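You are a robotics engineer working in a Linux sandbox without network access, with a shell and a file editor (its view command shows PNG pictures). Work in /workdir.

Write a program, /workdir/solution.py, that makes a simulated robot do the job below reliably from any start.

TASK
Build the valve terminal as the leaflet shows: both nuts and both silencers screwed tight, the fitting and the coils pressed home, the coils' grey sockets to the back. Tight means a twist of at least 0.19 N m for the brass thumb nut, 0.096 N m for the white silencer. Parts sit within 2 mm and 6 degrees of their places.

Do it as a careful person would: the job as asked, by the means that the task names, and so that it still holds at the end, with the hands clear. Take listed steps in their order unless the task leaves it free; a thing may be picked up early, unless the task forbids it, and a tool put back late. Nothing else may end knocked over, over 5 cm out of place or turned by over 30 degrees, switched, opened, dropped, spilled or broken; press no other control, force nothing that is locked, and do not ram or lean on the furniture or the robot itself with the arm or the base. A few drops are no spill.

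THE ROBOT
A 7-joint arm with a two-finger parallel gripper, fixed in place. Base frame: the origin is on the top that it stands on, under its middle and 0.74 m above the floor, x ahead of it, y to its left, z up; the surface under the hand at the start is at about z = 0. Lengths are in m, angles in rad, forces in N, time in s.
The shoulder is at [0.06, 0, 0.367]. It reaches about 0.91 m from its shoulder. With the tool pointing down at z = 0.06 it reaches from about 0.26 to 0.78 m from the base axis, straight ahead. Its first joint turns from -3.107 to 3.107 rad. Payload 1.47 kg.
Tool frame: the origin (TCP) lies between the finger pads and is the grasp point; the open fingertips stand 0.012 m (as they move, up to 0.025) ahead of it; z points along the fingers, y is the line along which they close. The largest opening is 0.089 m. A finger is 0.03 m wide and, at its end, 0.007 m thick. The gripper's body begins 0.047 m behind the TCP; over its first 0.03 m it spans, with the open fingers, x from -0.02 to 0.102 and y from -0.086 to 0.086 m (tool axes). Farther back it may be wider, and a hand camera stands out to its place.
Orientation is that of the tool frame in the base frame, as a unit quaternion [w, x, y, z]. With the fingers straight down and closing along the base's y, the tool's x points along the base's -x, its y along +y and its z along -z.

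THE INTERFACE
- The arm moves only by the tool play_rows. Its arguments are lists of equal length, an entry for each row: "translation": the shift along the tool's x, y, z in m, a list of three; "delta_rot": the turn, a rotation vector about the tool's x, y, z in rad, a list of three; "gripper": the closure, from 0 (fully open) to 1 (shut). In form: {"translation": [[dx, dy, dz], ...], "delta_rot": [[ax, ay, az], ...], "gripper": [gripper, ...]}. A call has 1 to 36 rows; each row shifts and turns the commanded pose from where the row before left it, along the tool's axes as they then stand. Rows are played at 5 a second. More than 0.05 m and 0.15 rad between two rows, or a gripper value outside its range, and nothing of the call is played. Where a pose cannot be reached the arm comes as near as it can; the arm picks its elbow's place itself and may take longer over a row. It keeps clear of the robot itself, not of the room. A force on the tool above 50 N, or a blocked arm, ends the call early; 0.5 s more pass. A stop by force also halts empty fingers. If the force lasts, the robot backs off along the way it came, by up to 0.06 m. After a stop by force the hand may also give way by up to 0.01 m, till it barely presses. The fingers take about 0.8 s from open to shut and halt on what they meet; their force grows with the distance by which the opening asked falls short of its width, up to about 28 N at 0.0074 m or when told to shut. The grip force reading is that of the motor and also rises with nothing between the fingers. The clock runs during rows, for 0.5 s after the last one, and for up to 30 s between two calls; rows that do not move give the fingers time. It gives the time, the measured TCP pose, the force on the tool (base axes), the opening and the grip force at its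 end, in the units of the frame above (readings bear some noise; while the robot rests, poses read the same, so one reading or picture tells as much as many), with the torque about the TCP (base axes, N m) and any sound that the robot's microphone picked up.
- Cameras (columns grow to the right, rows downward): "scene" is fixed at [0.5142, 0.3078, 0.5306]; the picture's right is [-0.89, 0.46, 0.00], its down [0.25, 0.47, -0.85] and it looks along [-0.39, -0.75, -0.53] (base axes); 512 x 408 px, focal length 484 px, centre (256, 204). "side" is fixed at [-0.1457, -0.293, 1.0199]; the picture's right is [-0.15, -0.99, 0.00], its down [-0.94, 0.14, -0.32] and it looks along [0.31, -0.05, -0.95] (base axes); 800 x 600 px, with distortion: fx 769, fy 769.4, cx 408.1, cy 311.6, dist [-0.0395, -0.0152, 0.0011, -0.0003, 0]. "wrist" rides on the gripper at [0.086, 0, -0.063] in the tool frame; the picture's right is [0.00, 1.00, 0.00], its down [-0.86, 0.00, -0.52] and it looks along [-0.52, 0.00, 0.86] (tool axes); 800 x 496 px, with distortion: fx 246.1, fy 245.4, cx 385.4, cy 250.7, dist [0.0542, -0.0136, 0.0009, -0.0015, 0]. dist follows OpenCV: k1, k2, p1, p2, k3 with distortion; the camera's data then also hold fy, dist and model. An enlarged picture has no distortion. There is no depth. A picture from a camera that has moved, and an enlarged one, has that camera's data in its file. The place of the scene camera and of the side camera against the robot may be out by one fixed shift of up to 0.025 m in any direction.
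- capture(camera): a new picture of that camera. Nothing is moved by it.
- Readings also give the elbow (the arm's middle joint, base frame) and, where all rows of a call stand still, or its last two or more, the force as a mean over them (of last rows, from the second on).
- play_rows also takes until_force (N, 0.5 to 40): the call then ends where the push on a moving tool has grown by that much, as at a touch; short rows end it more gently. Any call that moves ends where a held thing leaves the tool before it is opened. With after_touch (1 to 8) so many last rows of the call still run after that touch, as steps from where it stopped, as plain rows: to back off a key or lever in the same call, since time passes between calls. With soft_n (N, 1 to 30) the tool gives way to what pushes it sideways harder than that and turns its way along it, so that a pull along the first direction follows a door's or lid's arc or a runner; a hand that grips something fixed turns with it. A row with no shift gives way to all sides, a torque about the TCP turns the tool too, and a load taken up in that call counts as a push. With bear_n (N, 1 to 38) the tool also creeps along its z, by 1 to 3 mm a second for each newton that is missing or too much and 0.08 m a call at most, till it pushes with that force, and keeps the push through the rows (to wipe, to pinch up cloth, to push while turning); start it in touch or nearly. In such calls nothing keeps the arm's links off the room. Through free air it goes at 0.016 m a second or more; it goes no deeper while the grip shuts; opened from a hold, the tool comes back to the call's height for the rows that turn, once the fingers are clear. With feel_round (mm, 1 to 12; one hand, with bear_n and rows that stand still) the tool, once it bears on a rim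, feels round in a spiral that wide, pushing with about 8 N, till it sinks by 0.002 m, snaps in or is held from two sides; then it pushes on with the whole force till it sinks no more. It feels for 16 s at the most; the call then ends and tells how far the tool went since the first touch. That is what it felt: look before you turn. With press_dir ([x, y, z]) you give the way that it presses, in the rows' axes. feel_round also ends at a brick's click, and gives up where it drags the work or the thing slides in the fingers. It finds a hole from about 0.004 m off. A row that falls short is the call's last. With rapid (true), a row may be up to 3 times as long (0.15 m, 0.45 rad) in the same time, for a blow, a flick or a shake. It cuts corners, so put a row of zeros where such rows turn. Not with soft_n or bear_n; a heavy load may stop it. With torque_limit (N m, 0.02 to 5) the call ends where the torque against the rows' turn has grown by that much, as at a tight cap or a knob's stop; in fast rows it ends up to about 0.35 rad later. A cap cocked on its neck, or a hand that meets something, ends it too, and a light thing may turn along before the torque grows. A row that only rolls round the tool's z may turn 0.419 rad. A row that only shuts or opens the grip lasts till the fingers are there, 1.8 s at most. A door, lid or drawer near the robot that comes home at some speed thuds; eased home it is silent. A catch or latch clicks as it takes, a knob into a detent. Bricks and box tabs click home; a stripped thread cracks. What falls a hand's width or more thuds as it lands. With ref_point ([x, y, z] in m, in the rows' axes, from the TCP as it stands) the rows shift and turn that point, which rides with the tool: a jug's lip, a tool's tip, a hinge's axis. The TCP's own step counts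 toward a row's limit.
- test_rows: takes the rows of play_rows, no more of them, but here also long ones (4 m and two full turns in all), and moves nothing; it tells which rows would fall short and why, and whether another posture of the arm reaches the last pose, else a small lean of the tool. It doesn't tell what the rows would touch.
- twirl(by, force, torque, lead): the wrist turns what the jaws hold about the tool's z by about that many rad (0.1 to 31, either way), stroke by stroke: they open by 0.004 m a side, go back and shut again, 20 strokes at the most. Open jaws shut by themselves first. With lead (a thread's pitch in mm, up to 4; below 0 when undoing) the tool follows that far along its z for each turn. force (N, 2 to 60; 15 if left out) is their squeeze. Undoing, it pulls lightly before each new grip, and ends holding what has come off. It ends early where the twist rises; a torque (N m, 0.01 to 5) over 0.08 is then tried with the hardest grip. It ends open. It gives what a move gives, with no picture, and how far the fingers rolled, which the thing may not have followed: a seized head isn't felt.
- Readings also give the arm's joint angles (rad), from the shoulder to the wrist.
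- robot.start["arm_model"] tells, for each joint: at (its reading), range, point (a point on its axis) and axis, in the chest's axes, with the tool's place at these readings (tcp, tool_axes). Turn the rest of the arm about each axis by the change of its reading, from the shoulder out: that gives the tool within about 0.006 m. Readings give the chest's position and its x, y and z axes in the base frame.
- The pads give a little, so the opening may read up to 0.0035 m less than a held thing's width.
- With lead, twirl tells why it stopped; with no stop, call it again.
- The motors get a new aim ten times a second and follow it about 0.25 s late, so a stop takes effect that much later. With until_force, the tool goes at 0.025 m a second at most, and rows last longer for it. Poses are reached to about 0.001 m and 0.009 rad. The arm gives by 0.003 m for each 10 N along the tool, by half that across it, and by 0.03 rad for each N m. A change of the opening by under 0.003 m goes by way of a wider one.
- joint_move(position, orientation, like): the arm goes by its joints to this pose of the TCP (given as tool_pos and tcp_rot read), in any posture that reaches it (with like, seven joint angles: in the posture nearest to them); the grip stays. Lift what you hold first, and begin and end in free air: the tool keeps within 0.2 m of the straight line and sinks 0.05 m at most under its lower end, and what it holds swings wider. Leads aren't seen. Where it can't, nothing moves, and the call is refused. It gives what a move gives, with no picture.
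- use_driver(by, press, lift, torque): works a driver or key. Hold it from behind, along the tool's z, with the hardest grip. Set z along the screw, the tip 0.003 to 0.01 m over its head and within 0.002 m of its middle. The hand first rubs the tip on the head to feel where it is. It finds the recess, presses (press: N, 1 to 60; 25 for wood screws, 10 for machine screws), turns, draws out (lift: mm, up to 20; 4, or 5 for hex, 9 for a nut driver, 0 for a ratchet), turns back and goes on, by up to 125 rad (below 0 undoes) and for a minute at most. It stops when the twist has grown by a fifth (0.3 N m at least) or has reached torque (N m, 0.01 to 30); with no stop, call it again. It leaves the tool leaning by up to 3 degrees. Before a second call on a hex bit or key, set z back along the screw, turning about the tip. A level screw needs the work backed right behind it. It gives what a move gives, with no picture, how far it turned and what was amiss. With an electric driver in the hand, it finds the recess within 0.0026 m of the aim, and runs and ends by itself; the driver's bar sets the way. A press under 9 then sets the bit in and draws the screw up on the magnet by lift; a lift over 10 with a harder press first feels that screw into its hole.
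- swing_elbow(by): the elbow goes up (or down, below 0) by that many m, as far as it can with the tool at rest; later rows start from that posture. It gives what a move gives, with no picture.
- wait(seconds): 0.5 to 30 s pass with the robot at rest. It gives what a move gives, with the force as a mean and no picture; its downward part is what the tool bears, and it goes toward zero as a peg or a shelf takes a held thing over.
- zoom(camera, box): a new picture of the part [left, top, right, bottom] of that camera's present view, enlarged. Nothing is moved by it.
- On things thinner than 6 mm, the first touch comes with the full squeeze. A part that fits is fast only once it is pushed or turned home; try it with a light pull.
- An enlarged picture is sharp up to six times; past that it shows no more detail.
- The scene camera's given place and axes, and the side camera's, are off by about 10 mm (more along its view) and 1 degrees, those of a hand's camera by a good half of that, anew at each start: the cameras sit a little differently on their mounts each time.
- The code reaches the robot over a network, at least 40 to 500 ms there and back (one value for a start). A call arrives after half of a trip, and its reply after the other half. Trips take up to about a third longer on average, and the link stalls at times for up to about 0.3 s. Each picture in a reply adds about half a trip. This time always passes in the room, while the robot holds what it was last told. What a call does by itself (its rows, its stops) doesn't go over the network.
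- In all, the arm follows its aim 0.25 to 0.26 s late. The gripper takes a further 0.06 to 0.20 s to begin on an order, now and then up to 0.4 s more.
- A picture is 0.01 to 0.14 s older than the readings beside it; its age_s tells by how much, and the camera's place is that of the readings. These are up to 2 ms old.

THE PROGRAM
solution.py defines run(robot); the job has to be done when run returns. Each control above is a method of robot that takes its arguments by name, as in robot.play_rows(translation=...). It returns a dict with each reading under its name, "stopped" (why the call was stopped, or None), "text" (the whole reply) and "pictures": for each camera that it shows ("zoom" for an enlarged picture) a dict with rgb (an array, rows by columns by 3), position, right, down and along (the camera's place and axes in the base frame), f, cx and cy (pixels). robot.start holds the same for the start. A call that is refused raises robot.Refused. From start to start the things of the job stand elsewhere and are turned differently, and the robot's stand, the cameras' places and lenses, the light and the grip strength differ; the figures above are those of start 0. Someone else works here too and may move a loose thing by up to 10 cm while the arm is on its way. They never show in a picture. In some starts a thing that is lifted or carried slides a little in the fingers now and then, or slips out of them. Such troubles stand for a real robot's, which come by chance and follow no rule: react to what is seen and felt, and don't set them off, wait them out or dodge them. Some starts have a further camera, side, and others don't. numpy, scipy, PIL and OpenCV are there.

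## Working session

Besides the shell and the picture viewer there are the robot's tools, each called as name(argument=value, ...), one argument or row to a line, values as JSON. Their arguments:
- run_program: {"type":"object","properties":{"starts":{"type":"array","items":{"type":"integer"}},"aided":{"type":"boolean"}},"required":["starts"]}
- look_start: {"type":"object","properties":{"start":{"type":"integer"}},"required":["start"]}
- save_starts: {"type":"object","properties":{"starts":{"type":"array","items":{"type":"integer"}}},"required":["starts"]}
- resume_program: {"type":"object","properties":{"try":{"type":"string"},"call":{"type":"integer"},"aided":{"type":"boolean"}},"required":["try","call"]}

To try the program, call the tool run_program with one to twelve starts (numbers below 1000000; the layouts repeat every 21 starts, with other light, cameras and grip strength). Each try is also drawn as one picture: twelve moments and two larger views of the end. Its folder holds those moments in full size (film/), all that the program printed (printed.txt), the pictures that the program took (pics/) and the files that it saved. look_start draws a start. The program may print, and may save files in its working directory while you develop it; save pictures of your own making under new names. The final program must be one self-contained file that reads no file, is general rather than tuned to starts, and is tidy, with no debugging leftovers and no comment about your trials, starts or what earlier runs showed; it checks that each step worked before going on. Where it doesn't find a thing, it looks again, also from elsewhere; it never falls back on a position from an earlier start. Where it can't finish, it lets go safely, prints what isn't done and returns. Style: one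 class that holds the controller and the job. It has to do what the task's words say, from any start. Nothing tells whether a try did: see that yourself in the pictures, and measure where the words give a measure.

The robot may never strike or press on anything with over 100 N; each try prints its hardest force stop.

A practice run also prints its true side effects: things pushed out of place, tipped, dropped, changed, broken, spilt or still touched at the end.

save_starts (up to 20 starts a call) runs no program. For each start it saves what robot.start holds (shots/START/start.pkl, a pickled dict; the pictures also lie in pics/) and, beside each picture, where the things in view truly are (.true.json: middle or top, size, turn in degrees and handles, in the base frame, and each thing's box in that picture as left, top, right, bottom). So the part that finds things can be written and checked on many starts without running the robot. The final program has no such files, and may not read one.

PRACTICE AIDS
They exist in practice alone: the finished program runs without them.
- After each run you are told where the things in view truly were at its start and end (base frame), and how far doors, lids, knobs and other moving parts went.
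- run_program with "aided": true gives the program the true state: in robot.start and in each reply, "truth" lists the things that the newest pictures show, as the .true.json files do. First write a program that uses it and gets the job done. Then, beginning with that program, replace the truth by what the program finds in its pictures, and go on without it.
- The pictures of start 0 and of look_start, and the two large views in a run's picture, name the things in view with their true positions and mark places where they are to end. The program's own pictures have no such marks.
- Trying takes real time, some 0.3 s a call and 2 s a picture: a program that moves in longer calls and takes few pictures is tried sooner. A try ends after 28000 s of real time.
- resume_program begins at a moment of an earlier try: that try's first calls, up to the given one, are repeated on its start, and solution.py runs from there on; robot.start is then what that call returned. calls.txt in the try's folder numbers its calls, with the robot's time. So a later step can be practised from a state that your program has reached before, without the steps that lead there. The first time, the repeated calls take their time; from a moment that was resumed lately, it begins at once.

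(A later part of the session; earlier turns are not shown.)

```bash
cd /workdir; cat dev/src/10_geo.py dev/src/20_see.py
```

```text
"""Builds the valve terminal with the wrist camera and the force sensor.

Lengths are in mm and poses are 4 x 4 matrices in the base frame. A part's own frame stands on its
foot; the manifold's stands on the table under its middle hole, with x toward port 5 and y to the back.
"""
from functools import lru_cache
from itertools import product
from types import SimpleNamespace as Record

import cv2
import numpy as np
from numpy.linalg import inv, norm
from scipy.optimize import least_squares
from scipy.spatial import cKDTree
from scipy.spatial.transform import Rotation


# Geometry

def frame(position=(0, 0, 0), turn=(0, 0, 0)):
    pose = np.eye(4)
    pose[:3, :3] = cv2.Rodrigues(np.array(turn, float))[0]
    pose[:3, 3] = position
    return pose


def level(x, y, z=0, yaw=0):
    return frame((x, y, z), (0, 0, yaw))


def hand_frame(position, yaw, pitch=0):
    """Fingers down with the camera toward yaw; pitch swings the fingers toward the camera's side."""
    return level(*position, yaw) @ np.diag([1., -1, -1, 1]) @ frame(turn=(0, pitch, 0))


def raised(pose, by):
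    return level(0, 0, by) @ pose


def nudged(pose, step, pivot):
    """The pose shifted by step[:3] and turned by step[3:] about the pivot."""
    return frame(pivot + step[:3], step[3:]) @ frame(-pivot) @ pose


def moved(pose, points):
    return np.asarray(points, float) @ pose[:3, :3].T + pose[:3, 3]


def turn_of(pose):
    return Rotation.from_matrix(pose[:3, :3]).as_rotvec()


def yaw_of(pose):
    return np.arctan2(pose[1, 0], pose[0, 0])


def wrap(angle):
    return (angle + np.pi) % (2 * np.pi) - np.pi


def unit(vectors):
    return vectors / np.maximum(norm(vectors, axis=-1, keepdims=True), 1e-9)


def lattice(*axes):
    return np.stack(np.meshgrid(*axes, indexing='ij'), -1).reshape(-1, len(axes))


# Shapes: every thing is a list of coloured convex prisms

def prism(outline, bottom, top, colour, taper=1.0):
    outline = np.array(outline, float)
    count, middle = len(outline), outline.mean(0)
    this = np.arange(count)
    following = np.roll(this, -1)
    corners = np.r_[np.c_[outline, np.full(count, bottom)],
                    np.c_[middle + (outline - middle) * taper, np.full(count, top)]]
    sides = unit(np.cross(corners[following] - corners[this], corners[this + count] - corners[this]))
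    edges = np.r_[np.c_[this, following, this, np.full(count, count)],
                  np.c_[this + count, following + count, this, np.full(count, count + 1)],
                  np.c_[following, following + count, this, following]]
    return Record(corners=corners, middle=corners.mean(0), edges=edges, colour=colour,
                  normals=np.r_[sides, [[0, 0, -1], [0, 0, 1]]],
                  levels=np.r_[(sides * corners[:count]).sum(1), -bottom, top])


def rod(radius, bottom, top, colour, at=(0, 0), taper=1.0):
    angles = np.arange(24) * np.pi / 12
    return prism(radius * np.c_[np.cos(angles), np.sin(angles)] + at, bottom, top, colour, taper)


def block(xs, ys, zs, colour):
    (left, right), (front, back) = sorted(xs), sorted(ys)
    return prism([(right, front), (right, back), (left, back), (left, front)], *zs, colour)


def hole(radius, z, at=(0, 0)):
    return rod(radius, z - .02, z + .02, 'hole', at)


def body(solids, pose):
    return Record(solids=solids, pose=pose)


def corners_of(solids):
    return np.concatenate([solid.corners for solid in solids])


def middle_of(solids):
    corners = corners_of(solids)
    return (corners.min(0) + corners.max(0)) / 2


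DECK = 30
STATIONS = (-38, 0, 38)
SUPPLY_PORT, EXHAUST_PORTS, STUDS = (-68, 21), ((-104, 6), (104, 6)), ((-66, -13), (66, -13))
AIR_HOLES = list(product(STATIONS, (-10, 0, 10)))
MANIFOLD = (
    [block((-120, 120), (-34, 34), (0, DECK), 'grey')]
    + [hole(2.35, DECK, at) for at in AIR_HOLES]
    + [hole(4.85, DECK, at) for at in EXHAUST_PORTS] + [hole(5.2, DECK, SUPPLY_PORT)]
    + [rod(2, DECK, 39, 'grey', at) for at in product(STATIONS, (-22, 22))]
    + [rod(radius, low, high, 'grey', at) for at in STUDS for radius, low, high in ((5.5, DECK, 63), (3, 63, 83))])
MANIFOLD_TRIM = (
    [block((side * 120, side * 140), (-34, 34), (0, 4), 'grey') for side in (-1, 1)]
    + [rod(4.5, 4, 9, 'grey', at) for at in product((-131, 131), (-20, 20))]
    + [block((x + side - 5, x + side + 5), (-48, -34), (7, 17), 'blue') for x in STATIONS for side in (-8, 8)])


def pinch(axis, width, point, bites):
    """A way to hold a part: the closing axis, the width, the point between the pads and how far the tips pass it."""
    return Record(axis=axis, width=width, point=np.array(point, float), bites=bites)


def kind(count, solids, mark, period, pinches=(), tumbles=(), entry=0):
    """mark is a telling patch (colour, size, place, leeway), period the turn after which the part looks the same
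    (0 for round ones), tumbles the other ways it can lie and entry its foot's height as it meets its seat."""
    return Record(count=count, solids=solids, mark=mark, period=np.radians(period), pinches=pinches,
                  tumbles=tumbles, entry=entry)


UPRIGHT, ON_HEAD = (0, 0, 0), (0, 180, 0)
ON_SIDE, ON_OTHER_SIDE, ON_FRONT, ON_BACK = (0, 90, 0), (0, -90, 0), (90, 0, 0), (-90, 0, 0)


def valve(cap):
    solids = [block((-11.5, 11.5), (-29, 29), (0, 7), 'grey'), block((-11.5, 11.5), (-17.5, 29), (7, 29), 'grey'),
              block((-11.3, 11.3), (-29, -17.5), (7, 29), cap), rod(4.45, 29, 58, 'brass', (0, 16))]
    pinches = [pinch(1, 58, (0, 0, 18), (6,)), pinch(0, 23, (0, 0, 22), (6,))]
    return kind(1, solids, (cap, 11, (0, -23, 22), 9), 360, pinches, (ON_SIDE, ON_OTHER_SIDE, ON_FRONT, ON_BACK), 39)


KINDS = {
    'holder': kind(1, [block((-75, 75), (-22, 22), (0, 14), 'teal')], ('teal', 34, (0, 0, 14), 60), 180),
    'rest': kind(1, [block((-78, 78), (-32, 32), (0, 6), 'teal')]
                 + [block((-76, 76), (y - 3, y + 3), (6, 16), 'grey') for y in (-12, 12)], ('teal', 46, (0, 0, 10), 55), 180),
    'plate': kind(3, [block((-11.5, 11.5), (-29, 29), (0, 3), 'green')]
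                  + [hole(2.5 if abs(y) > 10 else 2.8, 3, (0, y)) for y in (-22, -10, 0, 10, 22)],
                  ('green', 22, (0, 0, 3), 20), 180, [pinch(1, 58, (0, 0, 1.5), (2.5,)), pinch(0, 23, (0, 0, 1.5), (2.5,))], (), 39),
    'blue valve': valve('blue'),
    'red valve': valve('red'),
    'yellow valve': valve('brass'),
    'nut': kind(2, [rod(7.4, 0, 9.2, 'brass'), rod(12.35, 9.2, 21, 'brass'), hole(3.5, 21), hole(3.5, 0)],
                ('brass', 18, (0, 0, 16), 8), 0, [pinch(1, 24.7, (0, 0, 15), (5,))], (ON_SIDE, ON_HEAD), 83),
    'fitting': kind(1, [rod(4.85, 0, 8.8, 'grey'), rod(7.5, 8.8, 24, 'grey'), rod(7.2, 24.5, 28.4, 'blue'), hole(4, 28.4)],
                    ('blue', 9, (0, 0, 27), 7), 0, [pinch(1, 15, (0, 0, 18), (5,))], (ON_SIDE,), DECK),
    'coil': kind(3, [block((-11.3, 11.3), (-11.7, 11.7), (0, 26), 'black'), hole(5, 26), hole(5, 0),
                     block((-7.9, 7.9), (11.7, 21.9), (5, 21), 'grey')], ('black', 20, (0, 0, 16), 10), 360,
                 [pinch(0, 22.6, (0, 2, 19), (5,)), pinch(1, 33.6, (0, 5.1, 17), (4,))], (ON_SIDE, ON_FRONT), 91),
    'silencer': kind(2, [rod(4.75, 0, 7, 'black'), rod(9.85, 7, 20.7, 'black'), rod(9, 20.7, 40, 'white'),
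                         rod(9, 40, 43, 'white', taper=.83)],
                     ('white', 15, (0, 0, 36), 10), 0, [pinch(1, 19.7, (0, 0, 16), (4,))], (ON_SIDE,), DECK),
    'bar': kind(1, [block((-78, 78), (-8, 8), (0, 12), 'grey'), hole(3.6, 12, (-66, 0)), hole(3.6, 12, (66, 0))],
                ('grey', 14, (0, 0, 12), 70), 180, [pinch(1, 16, (x, 0, 7), (4,)) for x in (0, -22, 22, -44, 44)], (), 83),
}
FURNITURE = ('holder', 'rest')
PARTS = [name for name in KINDS if name not in FURNITURE]
STAND = [block((-140, 140), (-127, 228), (70, 100), 'black'), rod(100, 0, 70, 'black'),
         rod(66, 100, 450, 'white', (60, 0)), rod(25, 100, 900, 'black', (-100, 190))]


def tip_ahead(gap):
    """How far the fingertips stand ahead of the TCP at this opening."""
    return float(np.interp(gap, (0, 12.6, 22, 40, 62, 88.6), (24.4, 25.2, 25.3, 24.1, 20.7, 12.3)))


@lru_cache(maxsize=None)
def finger_solids(gap):
    """Pad, rib, knuckle and the two links of both fingers, in the tool frame."""
    pieces = ((16.3, 0, 7.5, -42, 0), (9, 7, 13.5, -50, -12), (15, 0, 19, -62, -39),
              (8, 19, 34, -75, -47), (8, 34, 51, -100, -57))
    tip = tip_ahead(gap)
    return [block((-half, half), (side * (gap / 2 + inner), side * min(gap / 2 + outer, 88)),
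                  (tip + rear, tip + front), 'black')
            for side in (-1, 1) for half, inner, outer, rear, front in pieces]


def covered(points, eye, bodies):
    """Which points the bodies hide from the eye."""
    hidden = np.zeros(len(points), bool)
    sight = unit(points.mean(0) - eye)
    spread = norm(np.cross(points - eye, sight), axis=1).max()
    for thing in bodies:
        into = inv(thing.pose)
        near, far, line = moved(into, points), moved(into, eye), into[:3, :3] @ sight
        for solid in thing.solids:
            aside = solid.middle - far - line * (line @ (solid.middle - far))
            if solid.colour == 'hole' or norm(aside) > spread + norm(solid.corners[0] - solid.middle):
                continue
            start = near @ solid.normals.T - solid.levels + .15
            slope = (far - near) @ solid.normals.T + 1e-9
            crossing = -start / slope
            hidden |= np.where(slope < 0, crossing, 0).max(1) < np.where(slope > 0, crossing, 1).min(1)
    return hidden


def contour(thing, eye, spacing):
    """Points and tangents along the outlines and the top rims that a body shows to the eye."""
    local = moved(inv(thing.pose), eye)
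    starts, spans = [], []
    for solid in thing.solids:
        facing, edges = solid.normals @ local > solid.levels, solid.edges
        shown = (facing[edges[:, 2]] != facing[edges[:, 3]]) | (facing[-1] & (edges[:, 3] == len(facing) - 1))
        if solid.colour == 'hole':
            shown = edges[:, 3] == len(facing) - 1
        starts.append(solid.corners[edges[shown, 0]])
        spans.append(solid.corners[edges[shown, 1]] - starts[-1])
    starts, spans = np.concatenate(starts), np.concatenate(spans)
    counts = np.ceil(norm(spans, axis=1) / spacing).astype(int)
    edge = np.repeat(np.arange(len(counts)), counts)
    share = np.concatenate([(np.arange(count) + .5) / count for count in counts])
    return moved(thing.pose, starts[edge] + spans[edge] * share[:, None]), unit(spans[edge]) @ thing.pose[:3, :3].T


def overlap(one, other):
    """Whether either body's middle lies in or close by the other."""
    for inner, outer in ((one, other), (other, one)):
        corners = corners_of(outer.solids)
        point = moved(inv(outer.pose) @ inner.pose, middle_of(inner.solids))
        if (point > corners.min(0) - 5).all() and (point < corners.max(0) + 5).all():
            return True
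    return False


# Pictures

def project(view, points, camera=None):
    camera = view.pose if camera is None else camera
    local = (points - camera[:3, 3]) @ camera[:3, :3]
    return view.centre + view.focal * local[..., :2] / np.maximum(local[..., 2:], 1)


def inside(view, pixels, border=2):
    return ((pixels > border) & (pixels < np.array(view.rgb.shape[1::-1]) - 1 - border)).all(-1)


def onto_plane(view, pixels, z):
    slopes = (np.array(pixels, float) - view.centre) / view.focal
    rays = np.c_[slopes, np.ones(len(slopes))] @ view.pose[:3, :3].T
    return view.pose[:3, 3] + rays * (view.pose[2, 3] - z) / np.maximum(-rays[:, 2:], .05)


def sample(image, pixels):
    pixels = np.ascontiguousarray(pixels, np.float32)
    return cv2.remap(image, pixels, None, cv2.INTER_LINEAR, borderMode=cv2.BORDER_REPLICATE)


def peaks(score, least, span):
    rows, columns = np.nonzero((score > least) & (score >= cv2.dilate(score, np.ones((span, span), np.uint8))))
    return np.c_[rows, columns][np.argsort(-score[rows, columns])]


def trace(view, thing, others, reach):
    """Looks across a body's expected outline for the picture's edges, up to reach mm to either side."""
    eye = view.pose[:3, 3]
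    points, tangents = contour(thing, eye, 1.3)
    seen = inside(view, project(view, points), 4) & ~covered(points, eye, [thing, view.fingers, *others])
    points, tangents = points[seen], tangents[seen]
    if len(points) < 12:
        return None
    pixels = project(view, points)
    normals = unit(project(view, points + .1 * tangents) - pixels)[:, ::-1] * (1, -1)
    scale = view.focal / ((points - eye) @ view.pose[:3, 2]).mean()
    half = int(2 * reach * scale) + 3
    offsets = np.arange(-half, half + 1) / 2
    profiles = sample(view.smooth, pixels[:, None] + normals[:, None] * offsets[:, None])
    slopes = norm(np.gradient(profiles, axis=1), axis=2) * 2
    crest = (slopes[:, 1:-1] >= slopes[:, :-2]) & (slopes[:, 1:-1] >= slopes[:, 2:])
    merit = crest * np.sqrt(slopes[:, 1:-1]) * np.exp(-.5 * (offsets[1:-1] / offsets[-1]) ** 2)
    best, row = merit.argmax(1) + 1, np.arange(len(points))
    before, top, after = (slopes[row, best + k] for k in (-1, 0, 1))
    shift = offsets[best] + np.clip((after - before) / np.maximum(2 * top - before - after, 1e-6), -1, 1) / 4
    weights = np.clip((top - .015) / .025, 0, 1) * (merit.max(1) > 0)
    return Record(view=view, points=points, normals=normals, scale=scale, weights=weights,
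                  found=pixels + normals * shift[:, None])


def misses(edges, points, camera=None):
    return ((project(edges.view, points, camera) - edges.found) * edges.normals).sum(1) / edges.scale


def fit(thing, views, others, freedom, axes=np.eye(3), reaches=(2.5, 1.8, 1.2, .8, .6, .6)):
    """Fits a body to the edges in the views; freedom bounds its shifts and turns along the given axes.

    Gives the pose and the share of the expected outline that the pictures bear out.
    """
    pivot = moved(thing.pose, middle_of(thing.solids))
    basis = np.kron(np.eye(2), axes) * freedom
    state, pose, support = np.zeros(6), thing.pose, 0
    for reach in reaches:
        traced = [trace(view, body(thing.solids, pose), others, reach) for view in views]
        traced = [edges for edges in traced if edges]
        if not traced:
            return pose, 0

        def errors(trial):
            change = nudged(thing.pose, basis @ trial, pivot) @ inv(pose)
            return np.concatenate([misses(edges, moved(change, edges.points)) for edges in traced])

        weights = np.concatenate([edges.weights for edges in traced])
        error = errors(state)
        slopes = np.array([errors(state + step) - error for step in np.eye(6) * .01]).T / .01
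        change = np.zeros(6)
        for _ in range(6):
            trust = weights / (1 + ((error + slopes @ change) / (reach / 3)) ** 2)
            change = -np.linalg.solve(slopes.T * trust @ slopes + np.eye(6), slopes.T * trust @ error + state)
        state += change
        pose = nudged(thing.pose, basis @ state, pivot)
        tolerance = max(.35, .8 / min(edges.scale for edges in traced))
        support = np.mean(weights * (np.abs(error + slopes @ change) < tolerance))
    return pose, support


def find_manifold(view):
    """The manifold's pose in this view, guessed from its grid of air holes and proved by its edges, or None."""
    height, width = view.rgb.shape[:2]
    corners = onto_plane(view, [(0, 0), (width, 0), (0, height), (width, height)], DECK)[:, :2]
    low, cell = np.maximum(corners.min(0), view.pose[:2, 3] - 450), .6
    xs, ys = (np.arange(a, b, cell) for a, b in zip(low, np.minimum(corners.max(0), view.pose[:2, 3] + 450)))
    pixels = project(view, lattice(xs, ys, [DECK])).reshape(len(xs), len(ys), 2)
    shade = sample(view.smooth, pixels).mean(2)
    dark = (cv2.GaussianBlur(shade, (0, 0), 5) - cv2.GaussianBlur(shade, (0, 0), 2)) * inside(view, pixels)
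    spots = low @ (1, 1j) + cell * peaks(dark, .05, 7)[:700] @ (1, 1j)
    first, last = np.nonzero(np.abs(np.abs(spots - spots[:, None]) / 76 - 1) < .16)
    if not len(first):
        return None
    middles, steps = (spots[first] + spots[last]) / 2, (spots[last] - spots[first]) / 76
    grid = np.array(AIR_HOLES) @ (1, 1j)
    nearest = cKDTree(np.c_[spots.real, spots.imag])
    places = middles[:, None] + steps[:, None] * grid
    distances, matches = nearest.query(np.stack([places.real, places.imag], -1))
    scores = np.maximum(0, 1 - (distances / 2) ** 2).sum(1)
    best, most = None, .45
    for index in np.argsort(-scores)[:6]:
        if scores[index] < 6:
            break
        used = distances[index] < 2
        step, middle = np.polyfit(grid[used], spots[matches[index, used]], 1)
        seen = view.pose[:3, 3] + ((middle.real, middle.imag, DECK) - view.pose[:3, 3]) / abs(step)
        guess = body(MANIFOLD, level(*seen - (0, 0, DECK), np.angle(step)))
        pose, support = fit(guess, [view], [], (5, 5, 5, .02, .02, .03), reaches=(3.5, 2.5, 1.8, 1.2, .8, .6))
        if support > most:
            best, most = pose, support
    return best


def adjust_mount(sightings, manifold):
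    """The camera mount's error and the manifold's pose that agree best with edges seen from several sides.

    Each sighting is (edges, their points in the manifold's frame).
    """
    spread = np.array([8, 8, 8, .015, .015, .015, 50, 50, .2, .005, .005])

    def unpack(state):
        values = state * spread
        return frame(values[:3], values[3:6]), manifold @ level(*values[6:8], 0, values[8]), values[9:]

    def errors(state):
        mount, pose, lean = unpack(state)
        return np.concatenate([state * .7] + [
            edges.weights * misses(edges, moved(pose, points), nudged(
                edges.view.given @ mount, np.r_[0, 0, 0, lean, 0], edges.view.fingers.pose[:3, 3]))
            for edges, points in sightings])

    state = least_squares(errors, np.zeros(11)).x
    state = least_squares(errors, state, loss='soft_l1', f_scale=.15).x
    return (*unpack(state)[:2], np.median(np.abs(errors(state))))
```

```bash
cd /workdir; cat dev/src/30_find.py dev/src/40_job.py dev/src/50_world.py; cat dev/dbg.py dev/t_survey.py
```

```text
# Finding things by their colours

NEUTRAL = ('grey', 'white', 'black', 'hole')
COLOURS = NEUTRAL + ('brass', 'red', 'blue', 'green', 'teal')
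CHART_SIZE, CHART_ORIGIN = (1300, 1150), (650, 650)


def ramp(values, zero, one):
    return np.clip((values - zero) / (one - zero), 0, 1)


def hues(rgb):
    """Red and blue against green, and the brightness, all as logarithms."""
    red, green, blue = np.moveaxis(np.log(rgb.astype(np.float32) + 5), -1, 0)
    return np.stack([red - green, blue - green, green], -1)


def paint(view, things, shape, corner=(0, 0)):
    """A picture of the bodies as the view would show them, as numbers of COLOURS counted from one."""
    labels = np.zeros(shape, np.uint8)
    for thing in things:
        eye = moved(inv(thing.pose), view.pose[:3, 3])
        for solid in sorted(thing.solids, key=lambda solid: (solid.colour == 'hole', -norm(solid.middle - eye))):
            if solid.colour != 'hole' or (eye[2] > solid.middle[2]) == (solid.middle[2] > 1):
                pixels = np.clip(project(view, moved(thing.pose, solid.corners)) - corner, -9999, 9999)
                cv2.fillConvexPoly(labels, cv2.convexHull(np.round(pixels * 16).astype(np.int32)),
                                   COLOURS.index(solid.colour) + 1, shift=4)
    return labels


def disc(radius):
    return cv2.getStructuringElement(cv2.MORPH_ELLIPSE, (2 * radius + 1, 2 * radius + 1))


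def grown(mask, by):
    return cv2.dilate(mask.astype(np.uint8), disc(by)) > 0


def plan_view(view, chart, grey, table):
    """The view redrawn from straight above on the chart's millimetre grid, split into colours."""
    height, width = view.rgb.shape[:2]
    corners = moved(chart, onto_plane(view, [(0, 0), (width, 0), (0, height), (width, height)], 0))[:, :2]
    eye = moved(chart, view.pose[:3, 3])
    low = np.clip(np.maximum(corners.min(0), eye[:2] - 150 - eye[2] / 2), 0, np.array(CHART_SIZE) - 8).astype(int)
    high = np.clip(np.minimum(corners.max(0), eye[:2] + 150 + eye[2] / 2), low + 8, CHART_SIZE).astype(int)
    lens = np.array([[view.focal, 0, view.centre[0], 0], [0, view.focal, view.centre[1], 0], [0, 0, 1, 0]])
    homography = (lens @ inv(chart @ view.pose) @ level(*low))[:, [0, 1, 3]]

    def redrawn(image):
        return cv2.warpPerspective(image, homography, (high - low).tolist(),
                                   flags=cv2.INTER_LINEAR | cv2.WARP_INVERSE_MAP)

    blurred = cv2.GaussianBlur(view.rgb.astype(np.float32), (0, 0), max(.7, view.focal / eye[2] / 2.5))
    plan = Record(source=view, focal=eye[2], centre=eye[:2] - low, window=np.s_[low[1]:high[1], low[0]:high[0]],
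                  pose=inv(chart) @ frame(eye) @ np.diag([1., 1, -1, 1]), rgb=redrawn(blurred))
    plan.valid = redrawn(np.uint8(~grown(paint(view, [view.fingers], (height, width)), 5)) * 255) == 255
    seen = hues(plan.rgb)
    hue, toward_table = seen[..., :2] - np.float32(grey[:2]), np.float32(table - grey)[:2]
    red, blue = hue[..., 0], hue[..., 1]
    pale = ramp(np.hypot(red, blue), .34, .24)
    like_table = ramp(hue @ toward_table / (toward_table @ toward_table), .4, .8)
    bare = plan.valid & (pale * like_table > .9)
    light = seen[..., 2] - np.float32(np.median(seen[..., 2][bare]) if bare.mean() > .1 else table[2])
    dark = ramp(light, -.8, -1.15)
    plan.tints = {name: (tint * plan.valid).astype(np.float32) for name, tint in dict(
        table=pale * like_table * ramp(light, -1.25, -.95),
        grey=pale * (1 - like_table) * (1 - dark),
        white=pale * (1 - like_table) * ramp(light, -.4, -.05),
        black=dark * ramp(np.hypot(red, blue), .4, .28),
        hole=ramp(light, -.6, -1),
        brass=ramp(blue, -.2, -.45) * ramp(red, -.1, .05),
        red=ramp(red, .25, .45) * ramp(blue, -.45, -.25),
        blue=ramp(blue - red, .4, .62) * ramp(blue, .22, .36),
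        green=ramp(red, -.28, -.45) * ramp(blue, -.17, -.3),
        teal=ramp(red, -.17, -.26) * ramp(blue, .36, .26)).items()}
    plan.ground = np.maximum(plan.tints['table'], plan.tints['teal'] - plan.tints['green']) * plan.valid
    return plan


def explain(plan, known, taken):
    """Counts the known bodies as ground, and keeps the colours of the taken ones from passing for another part's."""
    plan.known = grown(paint(plan, known, plan.valid.shape), 2)
    labels = paint(plan, taken, plan.valid.shape)
    plan.open = {'ground': plan.ground + np.float32(.5) * ~plan.valid}
    plan.open['ground'][plan.known] = .95
    for code, name in enumerate(COLOURS, 1):
        plan.open[name] = plan.tints[name].copy()
        plan.open[name][grown(labels, 1) if name in NEUTRAL else grown(labels == code, 3)] *= .35


def seeds(plan, colour, size):
    """Pixels where the plan view has a patch of that colour, about that many mm across, with ground around it."""
    angles = np.arange(24) * np.pi / 12
    kept = []
    for pixel in peaks(cv2.GaussianBlur(plan.open[colour], (0, 0), size / 3), .42, size + 1)[:, ::-1]:
        ring = pixel + (10 + size) * np.c_[np.cos(angles), np.sin(angles)]
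        if sample(plan.open['ground'], ring[None]).mean() > .5 and all(
                norm(pixel - other) > 1.2 * size for other in kept):
            kept.append(pixel)
    return kept


def obliqueness(plan, points):
    """How slantwise the plan view sees these points; infinite unless it shows them all."""
    pixels = project(plan, points)
    if not inside(plan, pixels).all() or not plan.valid[tuple(pixels[:, ::-1].astype(int).T)].all():
        return np.inf
    return norm(pixels.mean(0) - plan.centre) / plan.focal


def likeness(plan, thing, reach):
    """How well the colours fit a body that may be shifted by up to reach mm, and its best pose."""
    middle = moved(thing.pose, middle_of(thing.solids))
    pixels = project(plan, moved(thing.pose, corners_of(thing.solids)))
    corner = np.floor(pixels.min(0)).astype(int) - 7
    size = np.ceil(pixels.max(0)).astype(int) + 7 - corner
    labels = paint(plan, [thing], size[::-1], corner)
    masks = {COLOURS[code - 1]: labels == code for code in np.unique(labels) if code}
    shares = {name: mask.sum() ** (.3 if name == 'hole' else .45) for name, mask in masks.items()}
    shares = {name: share / sum(shares.values()) for name, share in shares.items()}
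    masks['ground'], shares['ground'] = grown(labels, 6) & ~grown(labels, 2), 1
    crop = np.float32(np.c_[np.eye(2), reach - corner])
    scores = np.prod([(.1 + .9 * cv2.matchTemplate(
        cv2.warpAffine(plan.open[name], crop, (size + 2 * reach).tolist(), flags=cv2.INTER_NEAREST),
        np.float32(mask / mask.sum()), cv2.TM_CCORR)) ** shares[name] for name, mask in masks.items()], axis=0)
    _, score, _, best = cv2.minMaxLoc(scores)
    shift = onto_plane(plan, [project(plan, middle) + best - reach], middle[2])[0] - middle
    return score, frame(shift) @ thing.pose


def lying(solids, turn):
    """The pose of a body turned over like this, resting on the level with its middle above the origin."""
    pose = frame(turn=np.radians(turn)) @ frame(-middle_of(solids))
    return raised(pose, -moved(pose, corners_of(solids))[:, 2].min())


def match(plan, name, pixel, floor, tumble, reach):
    """The best score and pose of a part that lies like this with its telling patch near the pixel."""
    solids, period = KINDS[name].solids, KINDS[name].period
    rest = raised(lying(solids, tumble), floor)
    mark = moved(rest, KINDS[name].mark[2])
    if rest[2, 2] ** 2 < .5:
        period = 2 * np.pi
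    step = min(np.radians(20), 20 / np.ptp(corners_of(solids), axis=0).max())

    def best(yaws, spot, pivot, reach):
        return max((likeness(plan, body(solids, level(*spot[:2], 0, yaw) @ level(*-pivot[:2]) @ rest), reach) + (yaw,)
                    for yaw in yaws), key=lambda result: result[0])

    score, pose, yaw = best(np.arange(0, period + 1e-3, step), onto_plane(plan, [pixel], mark[2])[0], mark, reach)
    if score > .3:
        yaws = yaw + step * np.linspace(-.6, .6, 7) if period else [0]
        score, pose, yaw = best(yaws, moved(pose, middle_of(solids)), np.zeros(3), 6)
    return score, pose


def freedom_of(name, pose, height=.3):
    """How far a fit may shift and turn a part that lies on something."""
    spin, lean = .1 if KINDS[name].period else 1e-4, .003
    if pose[2, 2] ** 2 < .9:
        spin, lean, height = .15, .15, max(height, 3)
    return 4, 4, height, lean, lean, spin


FULL_OPENING = 88.7
SHOULDER = np.array([60., 0])
CRUISE = 345


class ValveTerminalJob:
    """Controls the arm and does the job."""

    def __init__(self, robot):
        self.robot = robot
        self.reading = robot.start
        self.aim = self.tool()
        self.opening = FULL_OPENING
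        model, chest = robot.start['arm_model'], np.array(robot.start['chest position'])
        self.joint_zero, self.joint_range = np.array(model['at']), np.array(model['range'])
        self.joint_points, self.joint_axes = (model['point'] + chest) * 1000, unit(np.array(model['axis']))
        self.tool_zero = frame((model['tcp'] + chest) * 1000, turn_of(np.array(model['tool_axes']).T))
        self.lens = robot.start['pictures']['wrist']
        self.mount = inv(self.aim) @ self.camera_of(self.lens)
        self.mount_error = np.eye(4)
        self.manifold = None

    # Readings and kinematics

    def call(self, control, **arguments):
        self.reading = getattr(self.robot, control)(**arguments)
        return self.reading

    def tool(self):
        turn = Rotation.from_quat(np.roll(self.reading['tcp_rot'], -1)).as_rotvec()
        return frame(np.array(self.reading['tool_pos']) * 1000, turn)

    def joints(self):
        return np.array(self.reading['joint angles'])

    def gap(self):
        return self.reading['finger_gap'] * 1000

    def forward(self, joints):
        """The tool's pose, and a point and the axis of each joint."""
        chain, points, axes = np.eye(4), [], []
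        for point, axis, angle in zip(self.joint_points, self.joint_axes, joints - self.joint_zero):
            points.append(moved(chain, point))
            axes.append(chain[:3, :3] @ axis)
            chain = chain @ frame(point, axis * angle) @ frame(-point)
        return chain @ self.tool_zero, np.array(points), np.array(axes)

    def posture(self, pose):
        """Joint angles for a pose with the elbow upright, or None where they would be near a limit."""
        azimuth = np.arctan2(pose[1, 3], pose[0, 3] - SHOULDER[0])
        joints = np.array([azimuth, .2, 0, 1.9, 0, 1, wrap(azimuth - yaw_of(pose))])
        low, high = self.joint_range.T + [[.06], [-.06]]
        for _ in range(40):
            now, points, axes = self.forward(joints)
            error = np.r_[(pose[:3, 3] - now[:3, 3]) / 1000, turn_of(pose @ inv(now))]
            if norm(error) < 2e-4:
                return joints if low[6] < joints[6] < high[6] else None
            slopes = np.r_[np.cross(axes, now[:3, 3] - points).T / 1000, axes.T] * (1, 1, 0, 1, 1, 1, 1)
            step = slopes.T @ np.linalg.solve(slopes @ slopes.T + 1e-4 * np.eye(6), error)
            joints = joints + step * min(1, .4 / np.abs(step).max())
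            joints = np.r_[np.clip(joints, low, high)[:6], wrap(joints[6])]
        return None

    # Moves

    def rows(self, pose, step, turn_step=.14):
        shift, turn = pose[:3, 3] - self.aim[:3, 3], turn_of(inv(self.aim) @ pose)
        count = int(max(1, np.ceil(norm(shift) / step), np.ceil(norm(turn) / turn_step)))
        shifts = [(self.aim @ frame(turn=turn * k / count))[:3, :3].T @ shift / count / 1000 for k in range(count)]
        return [row.tolist() for row in shifts], [(turn / count).tolist()] * count

    def glide(self, pose, step=40, rest=0, **options):
        """Goes in a straight line; tells whether it got there without a stop."""
        shifts, turns = (rows + [[0, 0, 0]] * rest for rows in self.rows(pose, step))
        closure = float(np.clip(1 - self.opening / FULL_OPENING, 0, 1))
        reply = self.call('play_rows', translation=shifts, delta_rot=turns, gripper=[closure] * len(shifts), **options)
        if reply['stopped']:
            line = unit(pose[:3, 3] - self.aim[:3, 3])
            self.aim = frame(line * (line @ (self.tool() - self.aim)[:3, 3])) @ self.aim
        else:
            self.aim = pose
        return not reply['stopped']

    def jump(self, pose, joints):
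        """Goes by the joints; tells whether it got there."""
        orientation = np.roll(Rotation.from_matrix(pose[:3, :3]).as_quat(), 1)
        try:
            reply = self.call('joint_move', position=(pose[:3, 3] / 1000).tolist(),
                              orientation=orientation.tolist(), like=joints.tolist())
        except self.robot.Refused:
            return False
        self.aim = self.tool() if reply['stopped'] else pose
        return not reply['stopped']

    # Looking

    @staticmethod
    def camera_of(picture):
        axes = np.array([picture['right'], picture['down'], picture['along']]).T
        return frame(np.array(picture['position']) * 1000, turn_of(axes))

    def look(self, point, width):
        """An enlarged wrist picture about that many mm wide around the point."""
        local = moved(inv(self.tool() @ self.mount @ self.mount_error), point)
        lens, size = self.lens, np.array(self.lens['rgb'].shape[1::-1])
        matrix = np.array([[lens['f'], 0, lens['cx']], [0, lens.get('fy', lens['f']), lens['cy']], [0, 0, 1]])
        middle = cv2.projectPoints(local[None], np.zeros(3), np.zeros(3), matrix,
                                   np.array(lens.get('dist', np.zeros(5)), float))[0].ravel()
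        half = size * np.clip(lens['f'] * width / max(local[2], 1) / size[0], 1 / 6, .9) / 2
        middle = np.clip(middle, half + 1, size - half - 1)
        picture = self.robot.zoom(camera='wrist', box=np.r_[middle - half, middle + half].tolist())['pictures']['zoom']
        given = self.camera_of(picture)
        return Record(rgb=picture['rgb'], focal=picture['f'], centre=np.array([picture['cx'], picture['cy']]),
                      smooth=np.log(cv2.GaussianBlur(picture['rgb'].astype(np.float32), (0, 0), 1) + 20),
                      given=given, pose=given @ self.mount_error,
                      fingers=body(finger_solids(round(self.gap())), self.tool()))

    def overlook(self, spot, width):
        """A picture from high above a spot on the table, or from as near to it as the arm likes to be."""
        radius, azimuth = norm(spot - SHOULDER), np.arctan2(*(spot - SHOULDER)[::-1])
        nadir = SHOULDER + np.clip(radius, 215, 680) * np.array([np.cos(azimuth), np.sin(azimuth)])
        pose = hand_frame((*nadir, CRUISE), azimuth + (0 if radius > 370 else 2.2)) @ frame((-self.mount[0, 3], 0, 0))
        joints = self.posture(pose)
        if joints is None or not self.jump(pose, joints):
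            return None
        return self.look(np.r_[spot, 0], width)

    def locate_manifold(self):
        self.glide(raised(self.aim, max(0, CRUISE + 50 - self.aim[2, 3])))
        for radius, turn in product((400, 520, 280), (-.2, -.9, .5, -.55, .15, -1.4, 1.1, -2, 1.8)):
            view = self.overlook(SHOULDER + radius * np.array([np.cos(turn), np.sin(turn)]), 520)
            rough = find_manifold(view) if view else None
            if rough is not None and self.calibrate(rough):
                return
        raise RuntimeError('the manifold was not found')

    def calibrate(self, rough):
        """Views the manifold from all round, which gives both its pose and the camera's true mount."""
        spot, sightings = rough[:2, 3], []
        azimuth = np.arctan2(*(spot - SHOULDER)[::-1])
        view = self.overlook(spot, 400)
        rough = find_manifold(view) if view else None
        if rough is None:
            return False
        for turn, place in ((-2.5, (-50, 0, 190)), (-1.25, (50, -15, 135)), (0, (0, 25, 200)),
                            (1.25, (-50, -15, 135)), (2.5, (50, 10, 150))):
            pose = hand_frame(moved(level(*rough[:2, 3], 0, yaw_of(rough)), place), azimuth + turn) @ frame((-25, 0, 0))
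            joints = self.posture(pose)
            if joints is None or not self.jump(pose, joints):
                continue
            view = self.look(moved(rough, (0, 0, DECK)), 330)
            seen = find_manifold(view)
            if seen is None:
                continue
            seen, support = fit(body(MANIFOLD, seen), [view], [], (5, 5, 5, .02, .02, .03))
            self.note('cal', turn, seen[:3, 3], support, view=view, pose=seen)
            if support > .3:
                edges = trace(view, body(MANIFOLD, seen), [], .6)
                sightings.append((edges, moved(inv(seen), edges.points)))
        self.glide(raised(self.aim, CRUISE - self.aim[2, 3]))
        if len(sightings) < 3:
            return False
        mount_error, pose, scatter = adjust_mount(sightings, level(*rough[:2, 3], 0, yaw_of(rough)))
        self.note('mount', mount_error[:3, 3], turn_of(mount_error) * 1e3, pose[:2, 3], yaw_of(pose), scatter)
        self.mount_error, self.manifold = mount_error, body(MANIFOLD + MANIFOLD_TRIM, pose)
        return True

    # What is where

    def parts(self, name):
        return [part for part in self.loose + self.mounted if part.name == name]

    def things(self, *but):
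        return [thing for thing in [self.manifold, self.stand] + self.loose + self.mounted
                if not any(thing is other for other in but)]

    def take_in(self, views, thorough=False):
        """Brings the list of loose parts and the chart of the table up to date with these views."""
        plans = [plan_view(view, self.chart, self.grey, self.table) for view in views]
        for plan in plans:
            explain(plan, self.things(), [])
        self.loose = [part for part in self.loose if self.still_there(part, plans)]
        for name in FURNITURE:
            self.search(plans, [name], 1)
        self.search(plans, PARTS, 1.3)
        self.search(plans, PARTS, 1.1, tumbled=True)
        if thorough:
            self.search(plans, PARTS, 1.2, tumbled=True, on_top=True)
        free, shown = np.zeros((2, *self.clutter.shape), bool)
        for plan in plans:
            explain(plan, self.things(), [])
            shown[plan.window] |= plan.valid & ~plan.known
            free[plan.window] |= (plan.ground > .3) & ~plan.known
            self.clutter[plan.window][plan.known & plan.valid] = False
        self.clutter[shown] = ~free[shown]

    def still_there(self, part, plans):
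        corners = moved(part.pose, corners_of(part.solids))
        plan = min(plans, key=lambda plan: obliqueness(plan, corners))
        if obliqueness(plan, corners) > .8 or covered(corners, plan.pose[:3, 3], self.things(part)).mean() > .3:
            return True
        score, part.pose = likeness(plan, part, 4)
        self.note('still', part.name, score) if score < .6 else None
        return score > .5

    def floor_at(self, spot):
        """The height of what a part would lie on at this spot."""
        floors = [(self.manifold, DECK)] + [(part, corners_of(part.solids)[:, 2].max())
                                            for part in self.parts('rest') + self.parts('holder')]
        for thing, top in floors:
            if (np.abs(moved(inv(thing.pose), spot))[:2] < thing.solids[0].corners.max(0)[:2]).all():
                return top
        return 0

    def missing(self, name):
        return KINDS[name].count - len(self.parts(name))

    def search(self, plans, names, least, tumbled=False, on_top=False):
        """Looks for those parts that are missing, on the table or else on and against the manifold."""
        names, guesses = [name for name in names if self.missing(name)], []
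        for plan in plans if names else []:
            explain(plan, self.things(), self.things(self.manifold) if on_top else self.things())
            for name in names:
                colour, size, mark, reach = KINDS[name].mark
                pixels = seeds(plan, colour, size)
                if on_top:
                    spots = lattice(np.arange(-135, 136, 30), (-45, -15, 15, 45), [DECK + 10])
                    pixels, reach = project(plan, moved(self.manifold.pose, spots)), max(reach, 16)
                for pixel in pixels:
                    spot = onto_plane(plan, [pixel], mark[2])[0]
                    settled = any(merit > 1.4 and norm((moved(part.pose, mark) - spot)[:2]) < reach
                                  for merit, part in guesses if part.name == name)
                    if not settled and obliqueness(plan, spot + lattice((-15, 15), (-15, 15), [0])) < .85:
                        guesses += self.guess(plan, name, pixel, self.floor_at(spot), tumbled, reach)
        for merit, part in sorted(guesses, key=lambda guess: -guess[0]):
            if merit > least and self.missing(part.name) and not any(
                    overlap(part, other) for other in self.loose + self.mounted if other.name not in FURNITURE):
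                self.loose.append(part)
                self.note('found', part.name, merit, part.pose[:3, 3], part.pose[2, 2])

    def guess(self, plan, name, pixel, floor, tumbled, reach):
        """Each way that a part could lie at this pixel, with its merit by colours and edges."""
        kind, guesses = KINDS[name], []
        for tumble in (UPRIGHT, *kind.tumbles) if tumbled else [UPRIGHT]:
            score, pose = match(plan, name, pixel, floor, tumble, reach)
            if score > .48 and obliqueness(plan, moved(pose, corners_of(kind.solids))) < 1:
                pose, support = fit(body(kind.solids, pose), [plan.source], self.things(), freedom_of(name, pose))
                self.note('guess', name, tumble, pose[:3, 3], score, support)
                guesses.append((score + support - .1 * any(tumble), Record(name=name, solids=kind.solids, pose=pose)))
        return guesses


import pickle, time
np.set_printoptions(precision=2, suppress=True, linewidth=200)
LOG = []
def _note(self, *words, **data):
    if words:
        with open('trace.txt', 'a') as f: print(f"[{self.reading['clock']:.0f}]", *[round(float(w), 3) if isinstance(w, (float, np.floating)) else w for w in words], file=f)
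    if data:
        v = data.get('view')
        if v is not None: data['view'] = Record(**{k: (cv2.imencode('.png', x)[1] if k == 'rgb' else x) for k, x in vars(v).items() if k in ('rgb', 'focal', 'centre', 'given', 'pose')}, hand=v.fingers.pose, gap=self.gap())
        LOG.append(dict(data, tag=words, clock=self.reading['clock']))
ValveTerminalJob.note = _note
def _save(job):
    pickle.dump(dict(log=LOG, mount_error=job.mount_error, manifold=job.manifold and job.manifold.pose), open('log.pkl', 'wb'))
def run(robot):
    job = ValveTerminalJob(robot); t=time.time()
    try:
        job.locate_manifold()
        for x, y in ((-380,-120),(-380,140),(-130,140),(-130,-140),(130,-160),(130,130),(400,140),(400,-140)):
            view = job.overlook(moved(job.manifold.pose, (x, y, 0))[:2], 640)
            job.note('scan', x, y, view is not None, view=view)
    finally:
        _save(job); print('real', round(time.time()-t))
```

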